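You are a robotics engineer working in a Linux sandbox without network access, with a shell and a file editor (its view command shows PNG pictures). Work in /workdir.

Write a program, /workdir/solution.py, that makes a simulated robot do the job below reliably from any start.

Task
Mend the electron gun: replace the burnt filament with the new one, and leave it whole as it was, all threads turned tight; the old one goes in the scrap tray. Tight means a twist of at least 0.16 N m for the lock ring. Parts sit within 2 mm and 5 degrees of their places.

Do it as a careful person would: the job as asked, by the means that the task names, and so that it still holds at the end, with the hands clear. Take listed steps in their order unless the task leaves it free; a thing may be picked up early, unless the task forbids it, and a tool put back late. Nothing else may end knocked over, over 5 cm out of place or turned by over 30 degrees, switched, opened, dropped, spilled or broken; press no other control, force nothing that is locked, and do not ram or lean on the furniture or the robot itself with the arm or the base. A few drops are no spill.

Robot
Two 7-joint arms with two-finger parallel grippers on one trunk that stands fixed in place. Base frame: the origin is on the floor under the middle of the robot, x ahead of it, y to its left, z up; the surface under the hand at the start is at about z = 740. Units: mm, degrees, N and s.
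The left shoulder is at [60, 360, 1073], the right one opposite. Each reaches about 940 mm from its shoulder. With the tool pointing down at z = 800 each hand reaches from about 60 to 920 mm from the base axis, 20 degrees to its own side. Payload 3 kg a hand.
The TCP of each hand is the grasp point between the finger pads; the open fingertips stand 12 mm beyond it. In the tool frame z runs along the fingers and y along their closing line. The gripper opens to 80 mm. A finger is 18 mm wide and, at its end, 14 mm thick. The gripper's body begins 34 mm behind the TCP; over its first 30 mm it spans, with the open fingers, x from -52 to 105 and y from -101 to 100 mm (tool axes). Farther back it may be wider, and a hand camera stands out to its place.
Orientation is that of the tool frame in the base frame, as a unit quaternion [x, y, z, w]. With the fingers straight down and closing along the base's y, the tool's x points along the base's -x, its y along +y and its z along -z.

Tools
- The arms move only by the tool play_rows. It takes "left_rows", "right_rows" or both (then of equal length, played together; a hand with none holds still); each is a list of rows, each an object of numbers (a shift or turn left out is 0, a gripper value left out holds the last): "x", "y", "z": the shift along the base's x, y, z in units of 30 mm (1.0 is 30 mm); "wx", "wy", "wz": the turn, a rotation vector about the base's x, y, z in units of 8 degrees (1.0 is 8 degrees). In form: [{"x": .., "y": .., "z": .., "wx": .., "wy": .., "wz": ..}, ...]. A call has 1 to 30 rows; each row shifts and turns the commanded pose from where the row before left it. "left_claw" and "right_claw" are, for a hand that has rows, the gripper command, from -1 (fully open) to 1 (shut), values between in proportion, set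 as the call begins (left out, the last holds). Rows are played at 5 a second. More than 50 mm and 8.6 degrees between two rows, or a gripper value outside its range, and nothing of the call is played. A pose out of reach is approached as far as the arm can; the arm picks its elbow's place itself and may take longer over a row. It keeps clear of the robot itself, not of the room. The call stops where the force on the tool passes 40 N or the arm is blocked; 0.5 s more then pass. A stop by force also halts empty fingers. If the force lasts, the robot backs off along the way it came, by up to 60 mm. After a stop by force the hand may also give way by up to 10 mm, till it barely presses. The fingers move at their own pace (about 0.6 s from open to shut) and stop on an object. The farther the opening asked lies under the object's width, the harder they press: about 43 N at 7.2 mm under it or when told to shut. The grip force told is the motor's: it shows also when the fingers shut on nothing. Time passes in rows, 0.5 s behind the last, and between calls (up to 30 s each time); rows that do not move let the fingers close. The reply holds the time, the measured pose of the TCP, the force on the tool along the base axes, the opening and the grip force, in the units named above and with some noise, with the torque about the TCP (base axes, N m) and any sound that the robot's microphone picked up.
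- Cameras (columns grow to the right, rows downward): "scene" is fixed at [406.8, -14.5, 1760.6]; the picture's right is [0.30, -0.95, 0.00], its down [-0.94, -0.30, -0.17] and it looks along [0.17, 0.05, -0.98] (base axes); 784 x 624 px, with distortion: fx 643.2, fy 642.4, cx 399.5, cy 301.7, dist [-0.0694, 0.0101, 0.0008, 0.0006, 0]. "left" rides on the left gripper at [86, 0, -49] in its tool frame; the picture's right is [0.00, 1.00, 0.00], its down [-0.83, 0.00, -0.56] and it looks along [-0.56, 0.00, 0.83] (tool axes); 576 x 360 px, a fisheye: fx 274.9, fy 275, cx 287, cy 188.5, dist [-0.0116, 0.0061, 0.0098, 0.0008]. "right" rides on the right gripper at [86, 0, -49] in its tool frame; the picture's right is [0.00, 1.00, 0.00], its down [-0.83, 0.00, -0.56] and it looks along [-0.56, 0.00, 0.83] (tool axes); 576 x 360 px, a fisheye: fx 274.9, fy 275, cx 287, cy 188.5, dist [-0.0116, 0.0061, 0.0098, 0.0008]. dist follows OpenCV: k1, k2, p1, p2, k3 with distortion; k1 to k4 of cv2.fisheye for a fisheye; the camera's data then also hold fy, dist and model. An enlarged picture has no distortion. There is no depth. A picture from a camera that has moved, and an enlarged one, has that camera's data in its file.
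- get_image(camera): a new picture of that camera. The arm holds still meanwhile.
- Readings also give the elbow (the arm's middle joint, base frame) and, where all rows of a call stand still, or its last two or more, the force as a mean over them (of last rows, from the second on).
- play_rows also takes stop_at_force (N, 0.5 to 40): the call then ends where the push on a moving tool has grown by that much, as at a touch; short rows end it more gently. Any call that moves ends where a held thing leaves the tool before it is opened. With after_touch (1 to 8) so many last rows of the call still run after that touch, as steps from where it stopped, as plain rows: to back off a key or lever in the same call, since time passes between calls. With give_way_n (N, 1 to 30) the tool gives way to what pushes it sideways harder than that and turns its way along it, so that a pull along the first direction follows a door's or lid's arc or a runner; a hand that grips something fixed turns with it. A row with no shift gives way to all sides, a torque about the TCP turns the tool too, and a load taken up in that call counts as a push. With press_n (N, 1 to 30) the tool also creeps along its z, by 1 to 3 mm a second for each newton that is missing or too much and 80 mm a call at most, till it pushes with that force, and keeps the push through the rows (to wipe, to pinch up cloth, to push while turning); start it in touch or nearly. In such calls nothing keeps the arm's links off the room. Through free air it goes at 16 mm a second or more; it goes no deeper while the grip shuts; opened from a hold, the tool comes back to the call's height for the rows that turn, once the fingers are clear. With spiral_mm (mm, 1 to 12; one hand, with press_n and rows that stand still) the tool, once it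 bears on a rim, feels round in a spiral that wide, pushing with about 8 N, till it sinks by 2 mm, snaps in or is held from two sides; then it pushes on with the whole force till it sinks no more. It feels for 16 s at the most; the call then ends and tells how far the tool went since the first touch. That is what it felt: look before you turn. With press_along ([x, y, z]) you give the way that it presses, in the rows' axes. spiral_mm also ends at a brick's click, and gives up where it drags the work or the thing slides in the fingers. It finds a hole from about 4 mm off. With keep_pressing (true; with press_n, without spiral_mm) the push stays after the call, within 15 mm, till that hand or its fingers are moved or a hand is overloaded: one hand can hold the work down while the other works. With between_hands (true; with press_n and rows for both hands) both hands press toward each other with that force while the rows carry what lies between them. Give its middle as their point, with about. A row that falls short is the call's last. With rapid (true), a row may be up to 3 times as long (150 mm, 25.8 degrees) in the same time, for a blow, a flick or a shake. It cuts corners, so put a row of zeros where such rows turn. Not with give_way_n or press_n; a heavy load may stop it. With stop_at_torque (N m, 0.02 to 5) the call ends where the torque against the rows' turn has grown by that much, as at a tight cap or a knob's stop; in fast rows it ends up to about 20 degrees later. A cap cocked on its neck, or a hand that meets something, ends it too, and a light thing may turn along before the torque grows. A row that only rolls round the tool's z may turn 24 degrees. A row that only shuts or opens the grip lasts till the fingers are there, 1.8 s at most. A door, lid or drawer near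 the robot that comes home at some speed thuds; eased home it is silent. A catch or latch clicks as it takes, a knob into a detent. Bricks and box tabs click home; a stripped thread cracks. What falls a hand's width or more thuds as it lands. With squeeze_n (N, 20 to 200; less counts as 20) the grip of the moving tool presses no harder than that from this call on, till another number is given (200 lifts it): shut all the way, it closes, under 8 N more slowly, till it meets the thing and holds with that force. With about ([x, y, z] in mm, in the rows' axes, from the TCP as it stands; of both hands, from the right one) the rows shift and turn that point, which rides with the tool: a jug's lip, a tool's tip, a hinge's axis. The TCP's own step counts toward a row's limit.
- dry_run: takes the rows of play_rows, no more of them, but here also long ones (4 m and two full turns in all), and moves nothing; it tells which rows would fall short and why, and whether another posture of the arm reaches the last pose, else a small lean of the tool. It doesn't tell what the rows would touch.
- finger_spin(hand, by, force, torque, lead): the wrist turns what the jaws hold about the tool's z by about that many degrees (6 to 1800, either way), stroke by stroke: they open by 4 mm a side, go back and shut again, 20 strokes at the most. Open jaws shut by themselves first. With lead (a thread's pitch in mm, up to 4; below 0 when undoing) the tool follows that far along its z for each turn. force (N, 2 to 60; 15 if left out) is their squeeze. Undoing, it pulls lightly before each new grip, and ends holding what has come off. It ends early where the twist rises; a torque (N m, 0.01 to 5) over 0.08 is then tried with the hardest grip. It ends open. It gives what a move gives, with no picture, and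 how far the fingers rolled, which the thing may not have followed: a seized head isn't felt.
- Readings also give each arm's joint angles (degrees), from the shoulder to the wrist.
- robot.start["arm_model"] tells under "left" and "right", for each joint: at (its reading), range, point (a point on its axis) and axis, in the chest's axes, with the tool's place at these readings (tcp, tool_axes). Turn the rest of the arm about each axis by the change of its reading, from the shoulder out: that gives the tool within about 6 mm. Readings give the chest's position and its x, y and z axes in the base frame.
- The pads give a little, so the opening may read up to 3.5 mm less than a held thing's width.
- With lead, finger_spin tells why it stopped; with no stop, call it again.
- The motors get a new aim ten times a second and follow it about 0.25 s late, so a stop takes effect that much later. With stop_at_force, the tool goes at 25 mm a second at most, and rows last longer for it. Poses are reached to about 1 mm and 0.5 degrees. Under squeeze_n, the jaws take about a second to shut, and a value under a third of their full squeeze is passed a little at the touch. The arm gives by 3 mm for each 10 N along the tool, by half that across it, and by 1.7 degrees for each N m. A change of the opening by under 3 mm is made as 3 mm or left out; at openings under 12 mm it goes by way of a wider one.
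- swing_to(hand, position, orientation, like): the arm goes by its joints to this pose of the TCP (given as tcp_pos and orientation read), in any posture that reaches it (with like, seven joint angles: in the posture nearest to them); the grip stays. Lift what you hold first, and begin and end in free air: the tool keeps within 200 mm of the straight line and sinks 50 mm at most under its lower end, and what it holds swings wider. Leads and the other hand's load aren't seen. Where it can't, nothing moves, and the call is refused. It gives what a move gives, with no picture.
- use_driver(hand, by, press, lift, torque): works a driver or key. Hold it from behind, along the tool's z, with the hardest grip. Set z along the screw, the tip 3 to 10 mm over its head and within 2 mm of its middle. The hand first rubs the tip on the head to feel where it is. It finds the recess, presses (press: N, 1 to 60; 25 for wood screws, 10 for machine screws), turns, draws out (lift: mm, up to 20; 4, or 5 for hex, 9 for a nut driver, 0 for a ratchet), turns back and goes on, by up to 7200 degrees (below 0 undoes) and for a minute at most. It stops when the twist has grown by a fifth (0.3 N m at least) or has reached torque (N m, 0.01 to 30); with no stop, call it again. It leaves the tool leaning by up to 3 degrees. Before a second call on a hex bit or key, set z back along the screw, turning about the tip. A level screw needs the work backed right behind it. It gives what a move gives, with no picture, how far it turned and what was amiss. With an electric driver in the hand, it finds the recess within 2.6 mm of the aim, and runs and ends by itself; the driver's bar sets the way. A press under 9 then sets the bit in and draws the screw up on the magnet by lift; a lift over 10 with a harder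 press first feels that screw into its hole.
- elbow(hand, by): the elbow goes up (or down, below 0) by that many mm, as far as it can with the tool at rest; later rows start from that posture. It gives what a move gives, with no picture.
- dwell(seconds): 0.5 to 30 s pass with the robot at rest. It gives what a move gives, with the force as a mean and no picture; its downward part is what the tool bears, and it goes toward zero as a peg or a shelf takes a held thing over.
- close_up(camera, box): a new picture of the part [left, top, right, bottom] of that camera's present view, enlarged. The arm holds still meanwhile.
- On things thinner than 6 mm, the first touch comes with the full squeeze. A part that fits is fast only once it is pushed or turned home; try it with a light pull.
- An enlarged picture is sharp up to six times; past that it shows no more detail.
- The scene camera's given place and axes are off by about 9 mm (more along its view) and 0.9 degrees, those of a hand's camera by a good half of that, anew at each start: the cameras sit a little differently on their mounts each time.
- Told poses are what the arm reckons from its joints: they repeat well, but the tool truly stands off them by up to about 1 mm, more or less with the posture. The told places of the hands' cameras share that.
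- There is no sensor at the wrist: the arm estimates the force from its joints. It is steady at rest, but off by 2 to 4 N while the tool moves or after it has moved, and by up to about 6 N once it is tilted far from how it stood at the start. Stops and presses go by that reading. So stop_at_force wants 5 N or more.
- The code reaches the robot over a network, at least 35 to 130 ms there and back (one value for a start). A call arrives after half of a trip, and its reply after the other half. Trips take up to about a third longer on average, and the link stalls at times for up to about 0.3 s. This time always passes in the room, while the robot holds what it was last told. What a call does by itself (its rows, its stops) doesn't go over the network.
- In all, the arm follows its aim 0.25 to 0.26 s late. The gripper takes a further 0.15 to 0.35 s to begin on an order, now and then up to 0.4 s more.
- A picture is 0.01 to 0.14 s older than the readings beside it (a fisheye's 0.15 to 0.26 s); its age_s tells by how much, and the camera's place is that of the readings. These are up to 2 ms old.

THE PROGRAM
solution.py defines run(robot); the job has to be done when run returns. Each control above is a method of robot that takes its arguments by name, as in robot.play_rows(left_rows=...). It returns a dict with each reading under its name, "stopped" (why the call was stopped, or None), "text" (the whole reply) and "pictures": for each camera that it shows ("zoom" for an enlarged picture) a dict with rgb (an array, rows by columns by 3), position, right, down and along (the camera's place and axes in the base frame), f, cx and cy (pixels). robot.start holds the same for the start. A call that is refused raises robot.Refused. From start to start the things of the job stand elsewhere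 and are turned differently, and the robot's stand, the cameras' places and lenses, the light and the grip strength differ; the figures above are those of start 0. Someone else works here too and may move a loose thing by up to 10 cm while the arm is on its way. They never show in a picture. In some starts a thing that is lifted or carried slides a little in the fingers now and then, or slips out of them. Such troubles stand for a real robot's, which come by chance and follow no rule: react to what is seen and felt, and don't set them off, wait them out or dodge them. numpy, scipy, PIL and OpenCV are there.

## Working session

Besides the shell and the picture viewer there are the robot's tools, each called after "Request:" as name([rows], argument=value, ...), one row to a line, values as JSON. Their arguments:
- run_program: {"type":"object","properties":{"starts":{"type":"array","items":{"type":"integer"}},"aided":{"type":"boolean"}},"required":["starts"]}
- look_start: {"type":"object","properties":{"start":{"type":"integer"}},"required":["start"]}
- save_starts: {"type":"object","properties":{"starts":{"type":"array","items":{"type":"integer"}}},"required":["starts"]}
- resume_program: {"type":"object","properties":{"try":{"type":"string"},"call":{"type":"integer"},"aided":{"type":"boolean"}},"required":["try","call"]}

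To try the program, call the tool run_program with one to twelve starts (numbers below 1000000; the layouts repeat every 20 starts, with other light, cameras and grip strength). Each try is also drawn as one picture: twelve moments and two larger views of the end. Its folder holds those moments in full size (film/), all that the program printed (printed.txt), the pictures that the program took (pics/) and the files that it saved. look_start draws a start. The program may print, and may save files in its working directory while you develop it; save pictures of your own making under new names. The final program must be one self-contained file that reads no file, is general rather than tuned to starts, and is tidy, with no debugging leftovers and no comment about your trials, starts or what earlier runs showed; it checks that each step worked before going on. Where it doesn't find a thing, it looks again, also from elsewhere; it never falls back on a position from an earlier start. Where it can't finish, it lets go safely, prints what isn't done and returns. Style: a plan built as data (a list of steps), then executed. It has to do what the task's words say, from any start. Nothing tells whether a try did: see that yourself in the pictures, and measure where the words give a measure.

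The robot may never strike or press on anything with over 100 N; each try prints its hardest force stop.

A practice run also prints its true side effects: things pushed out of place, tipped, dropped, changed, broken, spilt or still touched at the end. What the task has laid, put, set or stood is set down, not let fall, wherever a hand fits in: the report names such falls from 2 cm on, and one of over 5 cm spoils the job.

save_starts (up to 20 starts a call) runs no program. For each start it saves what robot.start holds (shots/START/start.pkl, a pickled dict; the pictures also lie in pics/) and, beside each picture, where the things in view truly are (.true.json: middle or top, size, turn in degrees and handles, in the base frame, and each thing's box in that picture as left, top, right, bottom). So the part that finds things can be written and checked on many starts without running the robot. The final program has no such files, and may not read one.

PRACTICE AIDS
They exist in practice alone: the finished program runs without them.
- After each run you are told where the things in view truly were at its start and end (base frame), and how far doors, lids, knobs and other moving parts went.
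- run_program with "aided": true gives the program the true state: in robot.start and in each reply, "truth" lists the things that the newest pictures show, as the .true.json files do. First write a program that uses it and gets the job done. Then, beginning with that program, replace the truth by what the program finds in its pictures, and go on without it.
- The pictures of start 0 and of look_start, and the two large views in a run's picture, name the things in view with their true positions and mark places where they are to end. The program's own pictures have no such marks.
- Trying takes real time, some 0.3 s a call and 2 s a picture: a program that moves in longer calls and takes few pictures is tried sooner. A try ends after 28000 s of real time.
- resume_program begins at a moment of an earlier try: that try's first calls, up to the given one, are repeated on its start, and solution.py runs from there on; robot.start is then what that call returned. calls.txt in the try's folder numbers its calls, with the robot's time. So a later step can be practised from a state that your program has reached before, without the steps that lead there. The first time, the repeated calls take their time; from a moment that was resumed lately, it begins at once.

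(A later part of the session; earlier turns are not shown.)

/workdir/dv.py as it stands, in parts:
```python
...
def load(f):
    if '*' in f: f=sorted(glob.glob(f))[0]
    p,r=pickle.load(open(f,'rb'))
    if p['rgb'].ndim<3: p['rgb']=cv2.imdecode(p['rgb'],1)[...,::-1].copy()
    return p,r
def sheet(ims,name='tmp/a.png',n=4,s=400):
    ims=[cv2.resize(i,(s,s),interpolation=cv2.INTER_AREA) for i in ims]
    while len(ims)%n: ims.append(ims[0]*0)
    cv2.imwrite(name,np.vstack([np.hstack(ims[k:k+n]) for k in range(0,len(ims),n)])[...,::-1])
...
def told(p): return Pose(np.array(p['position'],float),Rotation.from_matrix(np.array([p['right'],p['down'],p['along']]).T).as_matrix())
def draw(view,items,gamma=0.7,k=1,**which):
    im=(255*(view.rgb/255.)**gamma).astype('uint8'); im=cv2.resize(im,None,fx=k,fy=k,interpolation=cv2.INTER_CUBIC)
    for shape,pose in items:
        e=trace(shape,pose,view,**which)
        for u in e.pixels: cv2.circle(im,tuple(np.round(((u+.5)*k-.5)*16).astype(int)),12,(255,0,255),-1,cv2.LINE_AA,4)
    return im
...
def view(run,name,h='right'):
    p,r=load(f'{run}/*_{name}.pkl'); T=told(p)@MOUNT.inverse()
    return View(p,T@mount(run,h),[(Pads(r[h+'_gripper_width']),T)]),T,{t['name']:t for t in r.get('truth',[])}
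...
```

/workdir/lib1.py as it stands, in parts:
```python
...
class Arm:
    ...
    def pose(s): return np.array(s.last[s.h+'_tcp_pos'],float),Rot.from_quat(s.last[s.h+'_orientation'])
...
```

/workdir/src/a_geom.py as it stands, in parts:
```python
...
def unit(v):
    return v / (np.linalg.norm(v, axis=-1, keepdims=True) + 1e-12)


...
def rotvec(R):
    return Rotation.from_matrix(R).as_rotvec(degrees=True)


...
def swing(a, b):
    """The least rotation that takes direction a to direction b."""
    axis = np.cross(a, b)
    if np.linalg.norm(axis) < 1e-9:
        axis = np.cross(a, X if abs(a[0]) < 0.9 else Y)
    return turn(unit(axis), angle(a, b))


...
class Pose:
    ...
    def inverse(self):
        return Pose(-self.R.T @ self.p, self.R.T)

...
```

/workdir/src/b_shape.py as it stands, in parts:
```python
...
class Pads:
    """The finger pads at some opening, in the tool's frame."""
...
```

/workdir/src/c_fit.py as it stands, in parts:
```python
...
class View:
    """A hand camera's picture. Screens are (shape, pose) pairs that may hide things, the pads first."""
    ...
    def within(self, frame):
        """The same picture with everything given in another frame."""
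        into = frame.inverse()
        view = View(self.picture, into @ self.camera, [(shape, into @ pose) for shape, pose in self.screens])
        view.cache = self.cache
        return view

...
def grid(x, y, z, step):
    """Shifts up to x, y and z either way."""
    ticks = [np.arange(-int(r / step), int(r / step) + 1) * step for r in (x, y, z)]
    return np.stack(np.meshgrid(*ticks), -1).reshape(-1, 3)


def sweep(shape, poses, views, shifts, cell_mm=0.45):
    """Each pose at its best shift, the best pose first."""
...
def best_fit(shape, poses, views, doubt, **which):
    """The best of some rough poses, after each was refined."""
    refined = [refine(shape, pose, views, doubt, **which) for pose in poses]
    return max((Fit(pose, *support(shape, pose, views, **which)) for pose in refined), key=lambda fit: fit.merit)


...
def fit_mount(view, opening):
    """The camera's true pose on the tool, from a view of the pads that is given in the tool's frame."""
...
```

View /workdir/runs/013_start62/film.png

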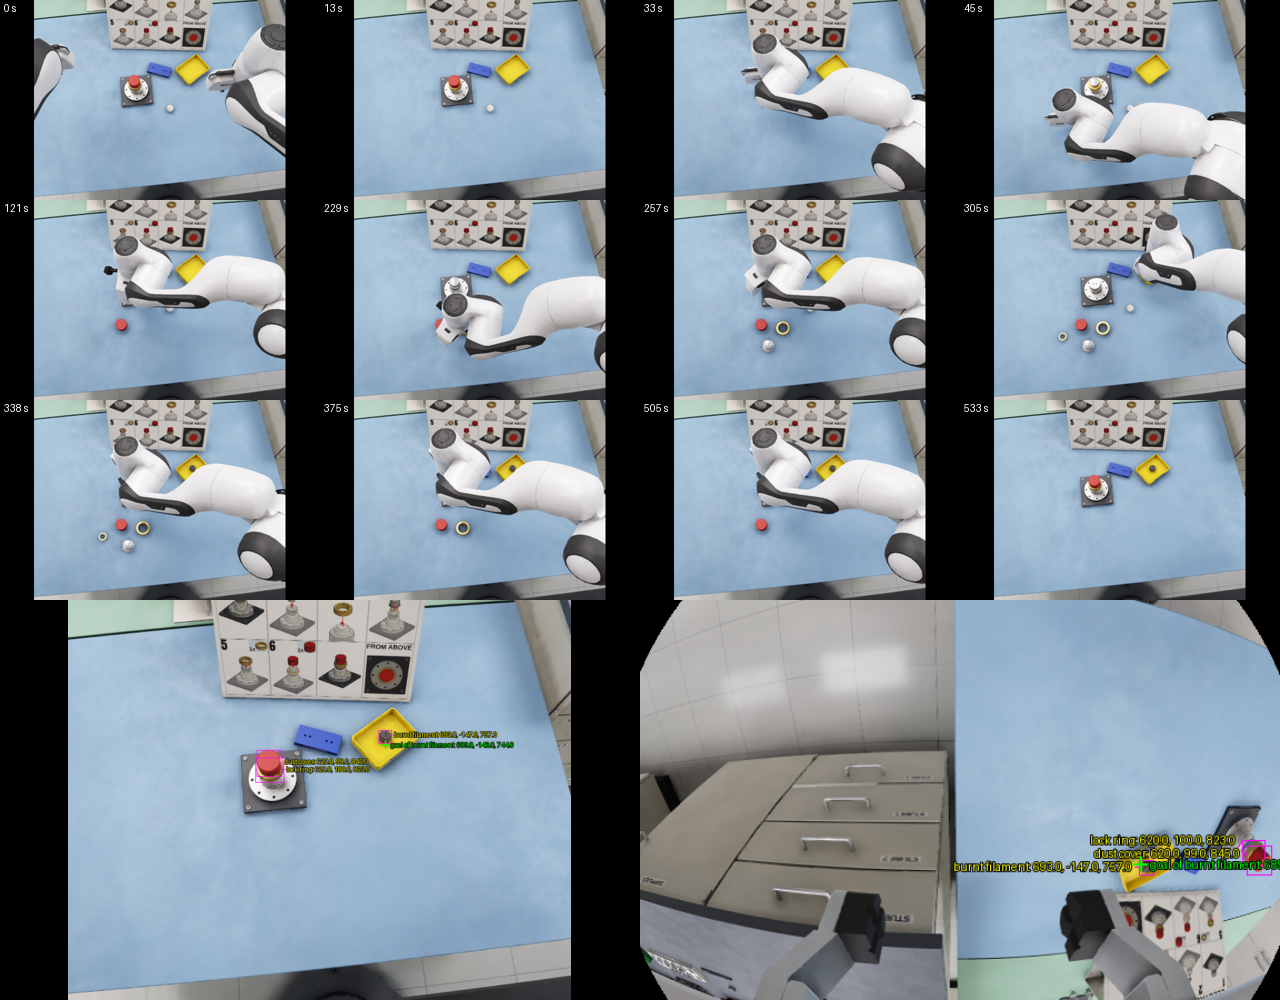

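Request:
run_program(starts=[60,67,64,71], aided=true)

```text
start 60: the program ran to its end; ended at 505 s after 253 calls; force stops 0; side effects: none; picture: runs/014_start60/film.png
truly, at the start (base frame, mm): new filament middle [495.0, -60.0, 751.0], turned 58.0 degrees; dust cover middle [620.0, 100.0, 846.0], turned -90.0 degrees; lock ring middle [620.0, 100.0, 823.0], turned -90.0 degrees; gun scrap top [654.0, -195.0, 744.0], turned -81.0 degrees; scrap tray middle [654.0, -195.0, 753.0], turned -81.0 degrees; filament holder middle [567.0, -46.0, 747.0], turned -97.0 degrees
truly, at the end (base frame, mm): new filament middle [620.0, 100.0, 830.0], turned 89.0 degrees; dust cover middle [620.0, 100.0, 846.0], turned -90.0 degrees; lock ring middle [620.0, 100.0, 823.0], turned 91.0 degrees; burnt filament middle [657.0, -196.0, 757.0], turned 149.0 degrees; gun scrap top [654.0, -195.0, 744.0], turned -81.0 degrees
838.0] 0
Done: put back the spacer ring
 351.8   saw w45 x1 grid cup [477.8 224.4 755. ] tilt 0.4 share 0.52  truth [477.0, 225.0, 755.0] 0
 356.6   feel right [477.8 224.4 759.5] yaw -195 lean 0  off [-0.  -0.2  0.5] j7 -93.2
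 359.4   held w46 grid cup True [-0.6  0.   6.6] askew 0.3 share 0.62 moved [-0.6  0.   0.1] w 36.4 
 362.9   held w47 grid cup True [-0.6 -0.   6.7] askew 0.4 share 0.67 moved [-0. -0.  0.] w 36.4 
 367.8   feel right [620.6  99.3 842.9] yaw -195 lean 0  off [0.2 0.3 1.1] j7 -110.6
 370.5   saw w48 x1 grid cup [620.3  99.4 839. ] tilt 0.3 share 0.64  truth [620.0, 100.0, 840.0] 0
Done: put back the grid cup
 374.0   saw w49 x1 lock ring [653.6 -57.9 748.1] tilt 0.3 share 0.56  truth [653.0, -57.0, 748.0] 0
 379.1   feel right [653.6 -57.9 753.6] yaw -195 lean 0  off [-0.1 -0.1  0.3] j7 -118.7
 381.9   held w50 lock ring True [ 0.3 -0.   6.3] askew 0.1 share 0.71 moved [ 0.2 -0.   0.5] w 53.3 
 385.7   held w51 lock ring True [ 0.2 -0.   6.4] askew 0.1 share 0.68 moved [-0.1 -0.   0.1] w 53.3 
 391.2     ! play_rows stopped in row 16 (right hand): the force on the tool changed by as mu [] [619.4 100.3 834.1] 52.8 [0.1, -0.3, 0.3]
 391.2   feel right [619.8  99.4 827.7] yaw -195 lean 0 touch off [-0.4  0.9  6.4] j7 -110.2
 393.9   saw w52 x1 lock ring [620.8  99.7 827.6] tilt 0.4 share 0.68  truth [620.0, 100.0, 828.0] 0
Done: put back the lock ring
 396.2   saw w53 x1 lock ring [620.6  99.8 827.8] tilt 0.4 share 0.67  truth [620.0, 100.0, 828.0] 0
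 401.5   feel right [620.6  99.8 833.3] yaw -195 lean 0  off [0.1 0.  1. ] j7 -110.7
 475.6     ! finger_spin the twist at the wrist rose to the torque asked for ['fingers rolled: 1091.0', 'strokes: 8'] [619.8 100.4 830.9] 67.1 [0.2, 0.7, 1.0]
 477.9   saw w54 x1 lock ring [619.5  99.9 823.7] tilt 0.6 share 0.70  truth [620.0, 100.0, 823.0] 0
Done: turn the lock ring tight
 480.8   saw w55 x1 dust cover [465.9 138.  754. ] tilt 0.2 share 0.79  truth [465.0, 139.0, 754.0] 0
 485.7   feel right [465.9 138.  757.5] yaw -15 lean 0  off [ 0.3 -0.1  0.5] j7 66.8
 488.6   held w56 dust cover True [ 0.8 -0.   4.2] askew 0.2 share 0.68 moved [ 0.5 -0.  -0.3] w 43.4 
 492.1   held w57 dust cover True [ 0.8 -0.   4.2] askew 0.2 share 0.69 moved [0. 0. 0.] w 43.4 
 497.2   feel right [620.8  99.2 847.5] yaw -15 lean -0  off [0.  0.4 1.5] j7 54.5
 500.1   saw w58 x1 dust cover [620.3  99.5 845. ] tilt 0.2 share 0.83  truth [620.0, 100.0, 846.0] 0
Done: put back the dust cover
Done: take the hands clear

start 67: the program ran to its end; ended at 238 s after 162 calls; force stops 0; side effects: none; picture: runs/014_start67/film.png
truly, at the start (base frame, mm): new filament middle [518.0, -134.0, 753.0], turned 5.0 degrees; dust cover middle [570.0, 100.0, 846.0], turned -90.0 degrees; lock ring middle [570.0, 100.0, 823.0], turned -90.0 degrees; gun scrap top [617.0, -191.0, 744.0], turned -83.0 degrees; leaflet middle [824.0, 171.0, 873.0], turned -101.0 degrees; scrap tray middle [617.0, -191.0, 753.0], turned -83.0 degrees; filament holder middle [522.0, -76.0, 747.0], turned -90.0 degrees
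truly, at the end (base frame, mm): new filament middle [518.0, -134.0, 753.0], turned 5.0 degrees; dust cover middle [570.0, 100.0, 846.0], turned -90.0 degrees; lock ring middle [570.0, 100.0, 823.0], turned -90.0 degrees; gun scrap top [617.0, -191.0, 744.0], turned -83.0 degrees
0.18, [678.0, 78.0])]
 116.7   NO w24 x1 dust cover [577.5  97.1 844.3] tilt 3.3 share 0.32  truth [570.0, 100.0, 846.0] 0
 122.2   NO w26 x2 dust cover [572.6 100.5 849.3] tilt 6.4 share 0.20  truth [570.0, 100.0, 846.0] 0
Trying to find the gun, the scrap tray and the new filament: the gun is not where it seemed to be
 146.6   spots w30 [(0.5, [576.0, 90.0]), (0.26, [558.0, 123.0]), (0.23, [567.0, 51.0]), (0.21, [675.0, 99.0])]
 146.6   tray w30 [ 619.  -186.5  740. ] 95 truth [617.0, -191.0, 753.0] 0
 146.6   spots w30 [(0.5, [576.0, 90.0]), (0.26, [558.0, 123.0]), (0.23, [567.0, 51.0]), (0.21, [675.0, 99.0])]
 151.2   NO w31 x1 dust cover [576.9  97.2 844.1] tilt 2.9 share 0.30  truth [570.0, 100.0, 846.0] 0
 156.6   NO w33 x2 dust cover [572.3 100.7 849.2] tilt 6.1 share 0.20  truth [570.0, 100.0, 846.0] 0
Trying to find the gun, the scrap tray and the new filament: the gun is not where it seemed to be
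 184.3   spots w37 [(0.63, [570.0, 102.0]), (0.31, [783.0, 183.0]), (0.16, [687.0, 66.0])]
 184.3   tray w37 [ 621.8 -189.4  740. ] 97 truth [617.0, -191.0, 753.0] 0
 184.3   spots w37 [(0.63, [570.0, 102.0]), (0.31, [783.0, 183.0]), (0.16, [687.0, 66.0])]
 188.1   NO w38 x1 dust cover [578.   98.5 841.8] tilt 2.4 share 0.33  truth [570.0, 100.0, 846.0] 0
 193.6   NO w40 x2 dust cover [571.6 102.  849. ] tilt 6.3 share 0.20  truth [570.0, 100.0, 846.0] 0
Trying to find the gun, the scrap tray and the new filament: the gun is not where it seemed to be
 220.4   spots w44 [(0.54, [579.0, 90.0]), (0.26, [774.0, 189.0]), (0.19, [561.0, 123.0]), (0.18, [747.0, 159.0])]
 220.4   tray w44 [ 619.9 -187.8  740. ] 97 truth [617.0, -191.0, 753.0] 0
 220.4   spots w44 [(0.54, [579.0, 90.0]), (0.26, [774.0, 189.0]), (0.19, [561.0, 123.0]), (0.18, [747.0, 159.0])]
 224.1   NO w45 x1 dust cover [577.1  97.6 844.5] tilt 3.3 share 0.31  truth [570.0, 100.0, 846.0] 0
 229.5   NO w47 x2 dust cover [572.4 100.8 848.8] tilt 6.3 share 0.20  truth [570.0, 100.0, 846.0] 0
Trying to find the gun, the scrap tray and the new filament: the gun is not where it seemed to be
Not done: find the gun, the scrap tray and the new filament; take off the dust cover; unscrew the lock ring and take it off; take off the grid cup; take off the spacer ring; put the burnt filament in the scrap tray; find the holes of the socket; plug in the new filament; put back the spacer ring; put back the grid cup; put back the lock ring; turn the lock ring tight; put back the dust cover; take the hands clear

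start 64: the program ran to its end; ended at 215 s after 93 calls; force stops 0; side effects: gun lock is still touched; picture: runs/014_start64/film.png
truly, at the start (base frame, mm): new filament middle [560.0, -47.0, 753.0], turned -161.0 degrees; dust cover middle [720.0, 100.0, 846.0], turned -90.0 degrees; lock ring middle [720.0, 100.0, 823.0], turned -90.0 degrees; gun scrap top [763.0, -189.0, 744.0], turned -57.0 degrees; scrap tray middle [763.0, -189.0, 753.0], turned -57.0 degrees; filament holder middle [702.0, -49.0, 747.0], turned -87.0 degrees
truly, at the end (base frame, mm): new filament middle [560.0, -47.0, 753.0], turned -161.0 degrees; grid cup middle [720.0, 101.0, 840.0], turned -89.0 degrees; dust cover middle [587.0, 188.0, 754.0], turned -90.0 degrees; lock ring middle [520.0, 230.0, 752.0], turned -30.0 degrees; gun scrap top [763.0, -189.0, 744.0], turned -57.0 degrees; filament holder middle [702.0, -49.0, 747.0], turned -87.0 degrees
the lock ring touched something too early
 184.4   held w16 lock ring True [-6.8  1.7  5. ] askew 0.6 share 0.67 moved [-0.  0.  0.] w 54.1 
 188.7     ! play_rows stopped in row 9 (left hand): the force on the tool changed by as much [] [391.3 206.4 752.3] 54.1 [-1.0, -0.2, -0.6]
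 188.7   feel left [391.1 206.2 747. ] yaw 60 lean -0 touch off [0.2 0.2 5.3] j7 72.1
Trying to unscrew the lock ring and take it off: the lock ring touched something too early
 189.9   held w17 lock ring True [-6.8  1.7  5.1] askew 0.6 share 0.67 moved [-0. -0.  0.] w 54.1 
 194.6     ! play_rows stopped in row 9 (left hand): the force on the tool changed by as much [] [406.4 257.3 752.1] 54.1 [-0.1, -1.0, -0.5]
 194.6   feel left [406.1 257.2 747.1] yaw 60 lean -0 touch off [0.3 0.1 5. ] j7 62.6
Trying to unscrew the lock ring and take it off: the lock ring touched something too early
 195.8   held w18 lock ring True [-6.8  1.7  5.1] askew 0.6 share 0.68 moved [-0.  0.  0.] w 54.1 
 200.1     ! play_rows stopped in row 8 (left hand): the force on the tool changed by as much [] [420.3 308.5 752.2] 54.1 [-2.0, -0.4, 0.5]
 200.1   feel left [421.1 308.2 747.1] yaw 60 lean -0 touch off [-0.8  0.3  5.1] j7 53.5
Trying to unscrew the lock ring and take it off: the lock ring touched something too early
 205.3     ! play_rows stopped in row 9 (left hand): the force on the tool changed by as much [] [466.4 263.2 752.2] 54.1 [-0.7, 0.7, -1.8]
 205.3   feel left [466.1 263.2 747.1] yaw 60 lean -0 touch off [ 0.3 -0.   5.1] j7 60.7
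While letting go: the lock ring touched something too early
 210.5     ! play_rows stopped in row 9 (left hand): the force on the tool changed by as much [] [475.3 197.5 752.3] 54.1 [0.4, -0.2, -0.7]
 210.5   feel left [475.1 197.2 747.1] yaw 60 lean -0 touch off [0.2 0.3 5.2] j7 69.6
While letting go: the lock ring touched something too early
 215.3     ! play_rows stopped in row 9 (left hand): the force on the tool changed by as much [] [520.4 229.8 752.5] 54.1 [-0.7, -1.5, 1.0]
 215.3   feel left [520.1 230.2 747.1] yaw 60 lean -0 touch off [ 0.3 -0.4  5.4] j7 63.9
While letting go: the lock ring touched something too early
Not done: unscrew the lock ring and take it off; take off the grid cup; take off the spacer ring; put the burnt filament in the scrap tray; find the holes of the socket; plug in the new filament; put back the spacer ring; put back the grid cup; put back the lock ring; turn the lock ring tight; put back the dust cover; take the hands clear

start 71: the program ran to its end; ended at 513 s after 218 calls; force stops 0; side effects: none; picture: runs/014_start71/film.png
truly, at the start (base frame, mm): new filament middle [689.0, -199.0, 753.0], turned -83.0 degrees; dust cover middle [670.0, 100.0, 846.0], turned -90.0 degrees; lock ring middle [670.0, 100.0, 823.0], turned -90.0 degrees; gun scrap top [793.0, -86.0, 744.0], turned -86.0 degrees; filament holder middle [603.0, -141.0, 747.0], turned -68.0 degrees
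truly, at the end (base frame, mm): new filament middle [670.0, 100.0, 830.0], turned -87.0 degrees; dust cover middle [670.0, 100.0, 846.0], turned -91.0 degrees; lock ring middle [670.0, 100.0, 823.0], turned -26.0 degrees; burnt filament middle [795.0, -87.0, 757.0], turned 147.0 degrees; gun scrap top [793.0, -85.0, 744.0], turned -86.0 degrees
are 0.58  truth [571.0, -25.0, 755.0] 0
 343.1   feel right [570.7 -23.5 760.2] yaw 60 lean 0  off [0.4 0.3 0.3] j7 -18.1
 346.1   held w38 grid cup True [ 0.6 -0.   6.1] askew 0.5 share 0.59 moved [ 0.1 -0.  -0.2] w 37.8 
 349.8   held w39 grid cup True [ 0.5 -0.1  6.2] askew 0.5 share 0.64 moved [-0.1 -0.   0.1] w 37.8 
 354.8   feel right [669.6 101.7 842.8] yaw 60 lean 0  off [0.6 0.6 2. ] j7 -17.6
 357.7   saw w40 x1 grid cup [669.3 101.3 840. ] tilt 0.2 share 0.60  truth [670.0, 100.0, 840.0] 0
Done: put back the grid cup
 361.3   saw w41 x1 lock ring [509.8 113.1 749. ] tilt 0.3 share 0.61  truth [511.0, 113.0, 748.0] 0
 366.4   feel right [509.8 113.1 754.5] yaw 60 lean 0  off [ 0.2  0.2 -0.2] j7 -4.2
 369.3   held w42 lock ring True [ 0.1 -0.   5.7] askew 0.2 share 0.66 moved [-0.1 -0.   0.4] w 53.4 
 373.0   held w43 lock ring True [ 0.1 -0.   5.7] askew 0.2 share 0.68 moved [-0. -0. -0.] w 53.4 
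 378.9     ! play_rows stopped in row 18 (right hand): the force on the tool changed by as mu [] [669.2 101.1 834.5] 53.4 [-1.2, -1.3, -0.6]
 378.9   feel right [669.4 101.3 827.2] yaw 60 lean -0 touch off [-0.2 -0.2  7.3] j7 -18.0
 381.7   saw w44 x1 lock ring [669.1 101.2 828.7] tilt 0.6 share 0.68  truth [670.0, 100.0, 828.0] 0
Done: put back the lock ring
 384.3   saw w45 x1 lock ring [669.2 101.1 828.4] tilt 0.6 share 0.67  truth [670.0, 100.0, 828.0] 0
 389.9   feel right [669.2 101.1 833.9] yaw 60 lean 0  off [ 0.4 -0.1  0.6] j7 -17.3
 455.2     ! finger_spin  ['fingers rolled: 1030.0', 'strokes: 7'] [669.5 101.6 830.6] 68.6 [-1.3, -1.2, 0.2]
 479.6     ! finger_spin the twist at the wrist rose to the torque asked for ['fingers rolled: 61.0', 'strokes: 3'] [669.7 102.  829.8] 67.9 [-1.7, 0.6, -0.5]
 482.1   saw w46 x1 lock ring [669.  101.1 824.4] tilt 0.6 share 0.66  truth [670.0, 100.0, 823.0] 0
Done: turn the lock ring tight
 486.6   saw w47 x1 dust cover [693.  -57.3 754.8] tilt 0.3 share 0.76  truth [693.0, -58.0, 754.0] 0
 491.9   feel right [693.  -57.3 758.3] yaw 45 lean 0  off [-0.6  0.   0.7] j7 -14.1
 494.9   held w48 dust cover True [-0.5 -0.1  3.8] askew 0.3 share 0.66 moved [-0.1 -0.1 -0.9] w 43.3 
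 498.5   held w49 dust cover True [-0.5 -0.   3.8] askew 0.3 share 0.66 moved [0. 0. 0.] w 43.3 
 503.9   feel right [669.  100.9 847.4] yaw 45 lean -0  off [-0.1  0.3  2.3] j7 -3.4
 506.8   saw w50 x1 dust cover [669.6 101.4 845.8] tilt 0.3 share 0.82  truth [670.0, 100.0, 846.0] 0
Done: put back the dust cover
Done: take the hands clear
```

```bash
cd /workdir; head -20 runs/014_start67/printed.txt; echo; head -32 runs/014_start64/printed.txt; echo; sed -n '1,8p;36,75p' runs/014_start60/printed.txt | cut -c1-170
```

```text
   8.2   mount w1 [ 79.9   0.1 -42.6] 0.67
  20.3   mount w4 [ 77.2  -1.5 -51.3] 0.38
Trying to find the gun, the scrap tray and the new filament: the right camera does not show its finger pads clearly
  37.4   mount w7 [ 77.6  -1.6 -51. ] 0.52
  40.6   spots w9 [(0.5, [576.0, 90.0]), (0.26, [558.0, 123.0]), (0.22, [570.0, 51.0]), (0.21, [675.0, 99.0])]
  40.6   tray w9 [ 619.7 -184.5  740. ] 98 truth [617.0, -191.0, 753.0] 0
  40.6   spots w9 [(0.5, [576.0, 90.0]), (0.26, [558.0, 123.0]), (0.22, [570.0, 51.0]), (0.21, [675.0, 99.0])]
  45.4   NO w10 x1 dust cover [577.2  97.1 844.6] tilt 3.0 share 0.30  truth [570.0, 100.0, 846.0] 0
  50.9   NO w12 x2 dust cover [572.  100.7 849.4] tilt 6.3 share 0.20  truth [570.0, 100.0, 846.0] 0
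Trying to find the gun, the scrap tray and the new filament: the gun is not where it seemed to be
  78.0   spots w16 [(0.65, [570.0, 102.0]), (0.3, [783.0, 183.0]), (0.16, [687.0, 66.0])]
  78.0   tray w16 [ 622.3 -189.3  740. ] 97 truth [617.0, -191.0, 753.0] 0
  78.0   spots w16 [(0.65, [570.0, 102.0]), (0.3, [783.0, 183.0]), (0.16, [687.0, 66.0])]
  81.7   NO w17 x1 dust cover [576.6  98.3 844.5] tilt 2.9 share 0.32  truth [570.0, 100.0, 846.0] 0
  87.1   NO w19 x2 dust cover [571.7 102.3 849.2] tilt 6.2 share 0.19  truth [570.0, 100.0, 846.0] 0
Trying to find the gun, the scrap tray and the new filament: the gun is not where it seemed to be
 112.5   spots w23 [(0.55, [579.0, 90.0]), (0.23, [774.0, 186.0]), (0.19, [561.0, 123.0]), (0.18, [678.0, 78.0])]
 112.5   tray w23 [ 619.5 -188.5  740. ] 97 truth [617.0, -191.0, 753.0] 0
 112.5   spots w23 [(0.55, [579.0, 90.0]), (0.23, [774.0, 186.0]), (0.19, [561.0, 123.0]), (0.18, [678.0, 78.0])]
 116.7   NO w24 x1 dust cover [577.5  97.1 844.3] tilt 3.3 share 0.32  truth [570.0, 100.0, 846.0] 0

   7.5   mount w1 [ 83.6   6.5 -40.5] 0.56
  19.3   mount w4 [ 85.1  -1.5 -46.4] 0.75
  22.6   spots w6 [(0.61, [720.0, 105.0]), (0.23, [696.0, 75.0])]
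  22.6   tray w6 [ 769.1 -184.7  740. ] 122 truth [763.0, -189.0, 753.0] 0
  22.6   spots w6 [(0.61, [720.0, 105.0]), (0.23, [696.0, 75.0])]
  31.2   saw w7 x1 dust cover [728.1 101.9 840.2] tilt 0.6 share 0.65  truth [720.0, 100.0, 846.0] 0
  31.2   tray w7 [ 772.  -185.5  734.7] 122 truth [763.0, -189.0, 753.0] 0
  31.2   spots w7 [(0.83, [567.0, -45.0]), (0.68, [972.0, 366.0]), (0.56, [924.0, -108.0]), (0.51, [888.0, 285.0])]
Done: find the gun, the scrap tray and the new filament
  33.7   saw w8 x1 dust cover [728.1 101.6 839.7] tilt 0.7 share 0.70  truth [720.0, 100.0, 846.0] 0
  38.8   feel left [728.1 101.6 843.2] yaw 0 lean 0  off [0.3 0.3 0.3] j7 24.7
  42.4   held w9 dust cover True [0.6 1.7 3.8] askew 0.9 share 0.63 moved [ 0.3  1.7 -0.4] w 44.2 
  49.2   feel left [594.7 187.3 751.6] yaw 0 lean -1  off [0.4 0.7 0.8] j7 22.0
  51.8   saw w10 x1 dust cover [595.1 189.7 748.6] tilt 0.6 share 0.71  truth [587.0, 188.0, 754.0] 0
Done: take off the dust cover
  55.6   saw w11 x1 lock ring [727.4 101.8 818.3] tilt 1.1 share 0.55  truth [720.0, 100.0, 823.0] 0
  61.0   feel left [727.4 101.8 823.8] yaw 0 lean 0  off [ 0.5 -0.4  0. ] j7 24.4
 124.2     ! finger_spin  ['fingers rolled: -820.0', 'strokes: 6'] [720.2 100.1 827.1] 67.9 [-0.3, -0.1, -0.7]
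 156.3     ! finger_spin it has come off its thread and is still held ['fingers rolled: -360.0', 'strokes: 3'] [720.1 100.1 832.9] 54.1 [-0.7, -0.2, -1.3]
 159.6   held w12 lock ring True [-6.8  1.8  5. ] askew 0.7 share 0.64 moved [-7.4  1.8 -0.5] w 54.1 
 166.2     ! play_rows stopped in row 9 (left hand): the force on the tool changed by as much [] [565.7  92.2 752.3] 54.1 [-2.6, 0.8, 0.0]
 166.2   feel left [565.1  92.2 747.1] yaw 60 lean -0 touch off [ 0.6 -0.   5.2] j7 79.9
Trying to unscrew the lock ring and take it off: the lock ring touched something too early
 167.4   held w13 lock ring True [-6.8  1.7  5. ] askew 0.6 share 0.67 moved [ 0.1 -0.  -0. ] w 54.1 
 171.9     ! play_rows stopped in row 9 (left hand): the force on the tool changed by as much [] [505.3 101.6 752.2] 54.1 [-0.4, 1.5, -0.8]
 171.9   feel left [505.2 101.3 747. ] yaw 60 lean -0 touch off [0.1 0.3 5.2] j7 82.1
Trying to unscrew the lock ring and take it off: the lock ring touched something too early
 173.2   held w14 lock ring True [-6.8  1.7  5. ] askew 0.6 share 0.65 moved [-0. -0.  0.] w 54.1 
 177.7     ! play_rows stopped in row 9 (left hand): the force on the tool changed by as much [] [445.1 110.2 752.3] 54.1 [-0.9, 0.5, 0.9]
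 177.7   feel left [445.1 110.3 747. ] yaw 60 lean -0 touch off [-0.  -0.1  5.3] j7 82.6
Trying to unscrew the lock ring and take it off: the lock ring touched something too early
 178.9   held w15 lock ring True [-6.8  1.7  5. ] askew 0.7 share 0.69 moved [-0. -0. -0.] w 54.1 

   6.3   mount w1 [ 81.    5.5 -37.3] 0.51
  17.4   mount w4 [ 84.6   0.5 -44.7] 0.69
  20.5   spots w6 [(0.61, [621.0, 108.0]), (0.27, [609.0, 72.0]), (0.26, [801.0, 12.0]), (0.15, [780.0, -84.0])]
  20.5   tray w6 [ 656.7 -193.1  740. ] 99 truth [654.0, -195.0, 753.0] 0
  20.5   spots w6 [(0.61, [621.0, 108.0]), (0.27, [609.0, 72.0]), (0.26, [801.0, 12.0]), (0.15, [780.0, -84.0])]
  24.8   saw w7 x1 dust cover [620.4  99.8 845.3] tilt 0.2 share 0.76  truth [620.0, 100.0, 846.0] 0
  24.8   tray w7 [ 657.4 -193.3  739.8] 100 truth [654.0, -195.0, 753.0] 0
  24.8   spots w7 [(0.78, [498.0, -60.0]), (0.62, [981.0, 432.0]), (0.58, [831.0, 294.0]), (0.56, [666.0, 108.0])]
Done: take off the spacer ring
 221.4   saw w20 x1 burnt filament [620.4 100.4 829.8] tilt 0.3 share 0.67 spin 85 shade 0.30 truth [620.0, 101.0, 830.0] 0
 225.6   saw w21 x1 burnt filament [620.1 100.1 830. ] tilt 0.2 share 0.65 spin 91 shade 0.27 truth [620.0, 101.0, 830.0] 0
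 230.7   feel right [620.1 100.1 837. ] yaw -239 lean 0  off [ 0.1  0.3 -0.4] j7 -70.6
 233.7   held w22 burnt filament True [-0.6 -0.   8.8] askew 0.3 share 0.67 moved [-0.8 -0.   0.1] w 26.5 spin -151
 239.5   tray w23 [ 656.1 -196.6  739.8] 99 truth [654.0, -195.0, 753.0] 0
 243.8   feel right [ 655.5 -196.6  763.1] yaw 0 lean 0  off [0.9 0.4 1.5] j7 15.3
 246.6   saw w24 x1 burnt filament [ 656.7 -196.6  758. ] tilt 0.2 share 0.67 spin -29 shade 0.24 truth [657.0, -196.0, 757.0] 0
 249.6   tray w25 [ 656.2 -196.5  739.8] 99 truth [654.0, -195.0, 753.0] 0
Done: put the burnt filament in the scrap tray
 256.0   socket w27 [620.   99.4 824.3] spin 89.8 share 0.46
Done: find the holes of the socket
 259.7   NO w28 x1 new filament [496.9 -61.7 757.3] tilt 4.0 share 0.22 spin -0 shade 1.02 truth [495.0, -60.0, 751.0] 144
 265.2   saw w30 x2 new filament [494.5 -60.3 750.1] tilt 144.3 share 0.57 spin -124 shade 1.18 truth [495.0, -60.0, 751.0] 144
 271.9   saw w31 x1 new filament [494.6 -60.6 750.5] tilt 144.2 share 0.78 spin 59 shade 1.02 truth [495.0, -60.0, 751.0] 144
 276.6   feel right [490.1 -57.7 758.4] yaw -213 lean -46  off [ 0.7 -0.4  0.2] j7 -29.3
 279.4   held w32 new filament False [-0.8 -0.   8.5] askew 98.1 share 0.73 moved [-0.1 -0.  -0.1] w 26.5 spin -90
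 285.4     ! play_rows stopped in row 10 (right hand): the force on the tool changed by as mu [] [371.8 -92.7 761.9] 26.5 [0.6, 1.1, 0.9]
 285.4   feel right [372.4 -92.  761.1] yaw -210 lean 8 touch off [-0.6 -0.7  0.8] j7 -97.5
 287.9   saw w33 x1 new filament [366.9 -93.2 753.3] tilt 89.9 share 0.79 spin -120 shade 0.99 truth [368.0, -93.0, 754.0] 90
 290.9   saw w34 x1 new filament [367.2 -93.2 753.5] tilt 90.0 share 0.75 spin -120 shade 0.93 truth [368.0, -93.0, 754.0] 90
 295.7   feel right [363.3 -90.9 759.8] yaw -210 lean -46  off [-0.  -0.2  0. ] j7 -15.6
 298.5   held w35 new filament False [ 0.1 -0.   8.9] askew 44.2 share 0.69 moved [ 0.1 -0.  -0.1] w 26.5 spin 99
 304.3   feel right [366.8 -92.3 758.5] yaw -210 lean 26  off [ 0.6 -0.1  0.9] j7 -110.0
 307.1   saw w36 x1 new filament [362.5 -86.7 751.8] tilt 29.7 share 0.71 spin -132 shade 0.92 truth [363.0, -86.0, 752.0] 30
 310.4   saw w37 x1 new filament [362.8 -86.8 752.1] tilt 30.5 share 0.73 spin -114 shade 0.99 truth [363.0, -86.0, 752.0] 30
 315.1   feel right [360.  -84.6 758.1] yaw -219 lean -30  off [-0.2  0.1 -0.2] j7 -22.5
 317.5   held w38 new filament True [ 0.5 -0.   8.8] askew 0.3 share 0.64 moved [ 0.2 -0.  -0.1] w 26.8 spin -70
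 321.5   held w39 new filament True [ 0.4 -0.   8.8] askew 0.2 share 0.62 moved [-0.1  0.   0. ] w 26.8 spin -106
 325.9     ! play_rows stopped in row 8 (right hand): the force on the tool changed by as muc [] [620.   99.8 843.6] 26.8 [0.7, 0.3, 0.5]
 325.9   feel right [619.6  99.5 835.6] yaw -197 lean 0 touch off [0.4 0.3 8. ] j7 -108.5
 328.7   saw w40 x1 new filament [620.1  99.8 829.7] tilt 0.1 share 0.59 spin 98 shade 1.03 truth [620.0, 100.0, 830.0] 0
Done: plug in the new filament
 331.7   saw w41 x1 spacer ring [428.9  57.1 743.7] tilt 0.2 share 0.82  truth [429.0, 57.0, 744.0] 0
 336.5   feel right [428.9  57.1 752.2] yaw -195 lean 0  off [-0.1 -0.4 -0. ] j7 -88.8
 338.9   held w42 spacer ring True [ 0.1 -0.   8.2] askew 0.2 share 0.78 moved [ 0.1 -0.  -0.3] w 30.4 
 342.2   held w43 spacer ring True [-0.1 -0.   8.3] askew 0.1 share 0.74 moved [-0.2  0.   0.1] w 30.4 
 346.4   feel right [620.1  99.4 844.1] yaw -196 lean -0  off [0.5 0.2 1.2] j7 -109.2
 349.1   saw w44 x1 spacer ring [620.7 100.  836.4] tilt 0.2 share 0.73  truth [621.0, 100.0, 838.0] 0
Done: put back the spacer ring
```

```bash
cd /workdir; cat >> dv.py <<'E'
def wv(run,n):
    q,cam,tool,o,h,poses=pickle.load(open(f'runs/{run}/w%03d.pkl'%n,'rb')); q['rgb']=cv2.imdecode(q['rgb'],1)[...,::-1].copy()
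    v=View(q,Pose(*cam),[(Pads(o),Pose(*tool))]); v.opening=o; v.hand=h; v.poses={k:Pose(*P) for k,P in poses.items()}; return v
def told_mount(v): return v.tool.inverse()@told(v.picture)
E
cat > t11.py <<'E'
from dv import *
ims=[]
for run,n in (('014_start67',1),('014_start67',4),('014_start64',1),('014_start64',4)):
    v=wv(run,n); w=v.within(v.tool); f=fit_mount(w,v.opening)
    print(run,n,v.hand,v.opening,f.pose.p,rotvec(f.pose.R@w.camera.R.T),f.share)
    w2=View(v.picture,f.pose,[]); ims.append(draw(w2,[(Pads(v.opening),Pads.SEAT)]))
for run,n in (('014_start67',7),('014_start67',8),('014_start64',9),('014_start64',12)):
    ims.append(wv(run,n).rgb)
sheet(ims)
E
python t11.py
```

```text
014_start67 1 left 29.8 [ 79.91   0.13 -42.61] [ 0.13 -0.18 -0.09] 0.6721876753250488
014_start67 4 right 29.6 [ 77.19  -1.54 -51.25] [ 0.04 -0.45  0.07] 0.3802418422494743
014_start64 1 left 29.9 [ 83.58   6.5  -40.48] [-0.2  -0.48  0.16] 0.5602254481585429
014_start64 4 right 29.9 [ 85.11  -1.48 -46.43] [-0.22 -0.19  0.13] 0.7497516648666004
```

View /workdir/tmp/a.png

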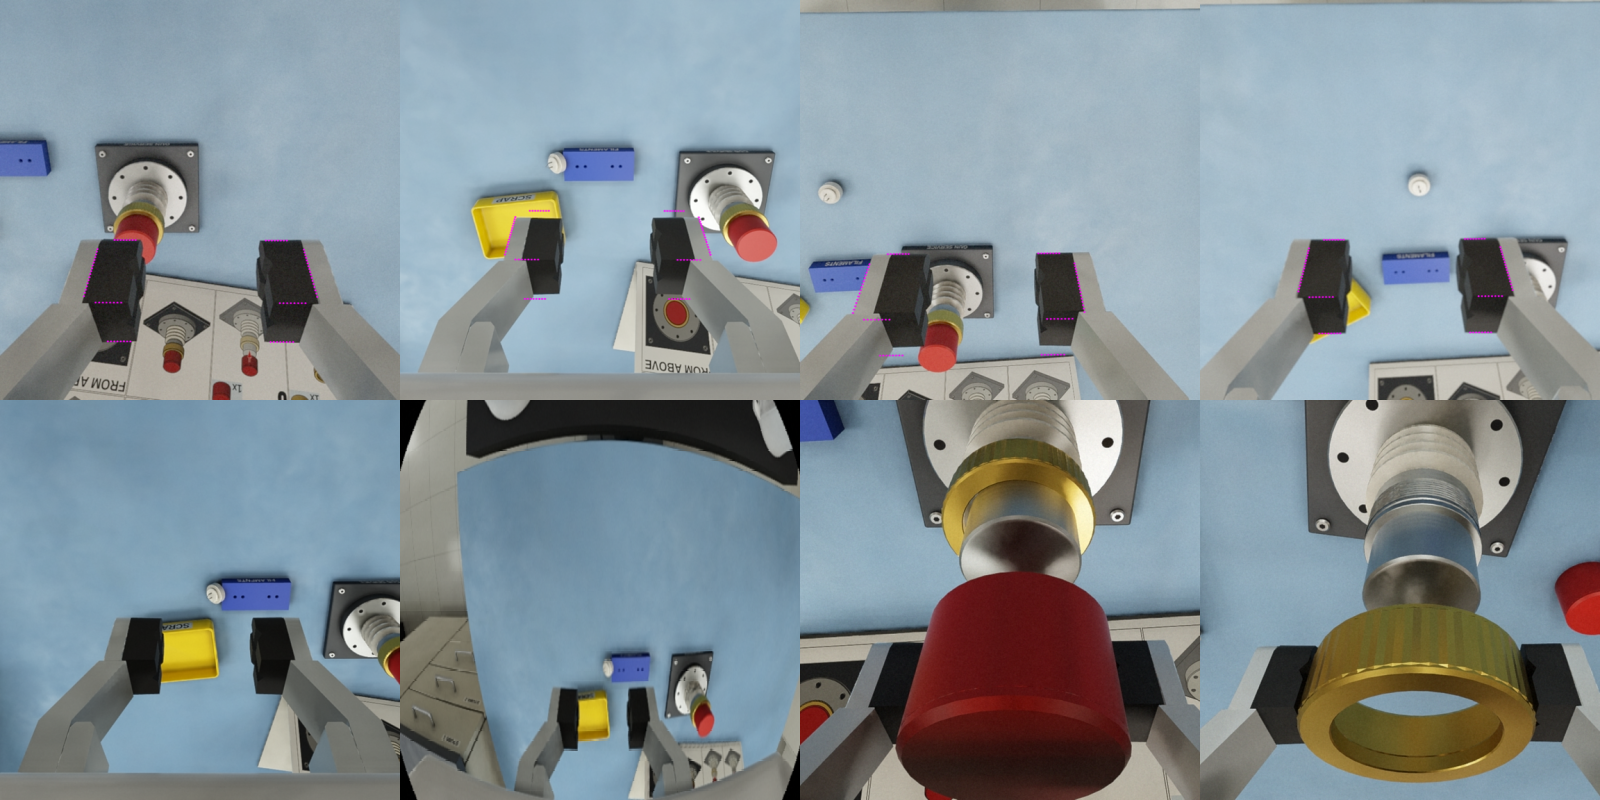

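```bash
cd /workdir; cat > t12.py <<'E'
from dv import *
import time
def fm(view,opening,D=40,n=12):
    pads = Pads(opening)
    sight = unit(-view.camera.p)
    plane = grid(22, 22, 0, 0.6) @ swing(Z, sight).T
    rough = sweep(pads, [Pose(sight * depth) for depth in np.arange(-D, D+.1, 1.5)], [view], plane)
    out=[]
    for r in rough[:n]:
        fit = best_fit(pads, [r], [view], [3, 3, 3, 0.5, 0.5, 0.5]); out.append((round(fit.share,2),(Pads.SEAT @ fit.pose.inverse() @ view.camera).p))
    return out
for run,ns in (('013_start62',(1,4)),('014_start60',(1,4)),('014_start67',(1,4,7)),('014_start64',(1,4)),('014_start71',(1,4))):
  for n in ns:
    v=wv(run,n); w=v.within(v.tool); o=fm(w,v.opening)
    b=max(o,key=lambda x:x[0])
    print(run,n,v.hand,'told',w.camera.p,'best',b,'diff',b[1]-w.camera.p,[x[0] for x in o])
E
python t12.py
```

```text
013_start62 1 left told [ 85.7   -0.33 -48.7 ] best (np.float64(0.64), array([ 83.91,   3.36, -36.48])) diff [-1.79  3.69 12.22] [np.float64(0.64), np.float64(0.64), np.float64(0.44), np.float64(0.38), np.float64(0.64), np.float64(0.49), np.float64(0.49), np.float64(0.35), np.float64(0.64), np.float64(0.44), np.float64(0.23), np.float64(0.46)]
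013_start62 4 right told [ 86.2   0.3 -48.8] best (np.float64(0.75), array([ 78.03,  -5.09, -47.54])) diff [-8.17 -5.39  1.26] [np.float64(0.75), np.float64(0.75), np.float64(0.53), np.float64(0.75), np.float64(0.43), np.float64(0.75), np.float64(0.35), np.float64(0.2), np.float64(0.75), np.float64(0.52), np.float64(0.56), np.float64(0.19)]
014_start60 1 left told [ 85.9   0.4 -48.8] best (np.float64(0.51), array([ 87.68,   3.91, -41.68])) diff [1.78 3.51 7.12] [np.float64(0.49), np.float64(0.48), np.float64(0.51), np.float64(0.51), np.float64(0.5), np.float64(0.51), np.float64(0.47), np.float64(0.51), np.float64(0.46), np.float64(0.46), np.float64(0.5), np.float64(0.46)]
014_start60 4 right told [ 86.1  -0.2 -48.8] best (np.float64(0.69), array([ 84.59,   0.53, -44.65])) diff [-1.51  0.73  4.15] [np.float64(0.69), np.float64(0.69), np.float64(0.69), np.float64(0.52), np.float64(0.52), np.float64(0.69), np.float64(0.52), np.float64(0.52), np.float64(0.52), np.float64(0.69), np.float64(0.38), np.float64(0.4)]
014_start67 1 left told [ 86.3    0.25 -49.  ] best (np.float64(0.67), array([ 79.89,   0.13, -42.6 ])) diff [-6.41 -0.11  6.4 ] [np.float64(0.67), np.float64(0.67), np.float64(0.67), np.float64(0.67), np.float64(0.48), np.float64(0.43), np.float64(0.48), np.float64(0.67), np.float64(0.48), np.float64(0.4), np.float64(0.67), np.float64(0.07)]
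014_start67 4 right told [ 84.1   0.1 -45.9] best (np.float64(0.38), array([ 77.19,  -1.54, -51.25])) diff [-6.91 -1.64 -5.35] [np.float64(0.25), np.float64(0.18), np.float64(0.24), np.float64(0.26), np.float64(0.29), np.float64(0.24), np.float64(0.38), np.float64(0.25), np.float64(0.26), np.float64(0.24), np.float64(0.29), np.float64(0.15)]
014_start67 7 right told [ 84.1   0.1 -45.9] best (np.float64(0.29), array([ 65.26,  -9.08, -40.09])) diff [-18.84  -9.18   5.81] [np.float64(0.24), np.float64(0.27), np.float64(0.24), np.float64(0.24), np.float64(0.24), np.float64(0.24), np.float64(0.26), np.float64(0.17), np.float64(0.29), np.float64(0.28), np.float64(0.28), np.float64(0.22)]
014_start64 1 left told [ 86.3   -0.13 -48.9 ] best (np.float64(0.56), array([ 83.59,   6.51, -40.48])) diff [-2.71  6.64  8.42] [np.float64(0.47), np.float64(0.49), np.float64(0.56), np.float64(0.47), np.float64(0.5), np.float64(0.56), np.float64(0.47), np.float64(0.47), np.float64(0.47), np.float64(0.47), np.float64(0.56), np.float64(0.47)]
014_start64 4 right told [ 86.   -0.2 -48.9] best (np.float64(0.75), array([ 85.1 ,  -1.48, -46.43])) diff [-0.9  -1.28  2.47] [np.float64(0.75), np.float64(0.75), np.float64(0.75), np.float64(0.75), np.float64(0.44), np.float64(0.44), np.float64(0.44), np.float64(0.39), np.float64(0.39), np.float64(0.75), np.float64(0.34), np.float64(0.34)]
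014_start71 1 left told [ 85.8   -0.07 -48.97] best (np.float64(0.56), array([ 81.55,  -3.77, -43.67])) diff [-4.25 -3.7   5.3 ] [np.float64(0.56), np.float64(0.56), np.float64(0.25), np.float64(0.5), np.float64(0.56), np.float64(0.56), np.float64(0.41), np.float64(0.31), np.float64(0.42), np.float64(0.41), np.float64(0.42), np.float64(0.56)]
014_start71 4 right told [ 86.1   -0.03 -48.87] best (np.float64(0.74), array([ 81.  ,   3.97, -42.05])) diff [-5.11  4.    6.82] [np.float64(0.74), np.float64(0.74), np.float64(0.74), np.float64(0.74), np.float64(0.6), np.float64(0.34), np.float64(0.6), np.float64(0.74), np.float64(0.34), np.float64(0.34), np.float64(0.32), np.float64(0.57)]
```

```bash
cd /workdir; cat > t13.py <<'E'
from dv import *
ims=[]
for run,n in (('014_start67',4),('014_start67',7),('014_start64',1),('014_start60',1)):
    v=wv(run,n); w=v.within(v.tool); print({k:x for k,x in v.picture.items() if k!='rgb'},v.rgb.shape)
    ims.append(draw(View(v.picture,w.camera,[]),[(Pads(v.opening),Pads.SEAT)]))
sheet(ims,n=2,s=700)
E
python t13.py
```

```text
{'position': array([ 330.3,  -70. , 1146.5]), 'right': array([-0.,  1., -0.]), 'down': array([0.95, 0.  , 0.33]), 'along': array([ 0.33, -0.  , -0.95]), 'f': 473.8, 'cx': 288.1, 'cy': 187.1, 'age_s': 0.173} (576, 576, 3)
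{'position': array([ 281.1, -150.2, 1145.6]), 'right': array([ 0.,  1., -0.]), 'down': array([ 0.94, -0.  ,  0.33]), 'along': array([ 0.33, -0.  , -0.94]), 'f': 473.8, 'cx': 288.1, 'cy': 187.1, 'age_s': 0.198} (576, 576, 3)
{'position': array([ 329. ,  168.7, 1150. ]), 'right': array([-0.,  1.,  0.]), 'down': array([0.94, 0.  , 0.33]), 'along': array([ 0.33,  0.  , -0.94]), 'f': 495.5, 'cx': 285.5, 'cy': 172.8, 'age_s': 0.21} (576, 576, 3)
{'position': array([ 329.9,  170.7, 1149.3]), 'right': array([ 0.,  1., -0.]), 'down': array([ 0.94, -0.  ,  0.33]), 'along': array([ 0.33, -0.  , -0.94]), 'f': 493.3, 'cx': 290.5, 'cy': 174.1, 'age_s': 0.179} (576, 576, 3)
```

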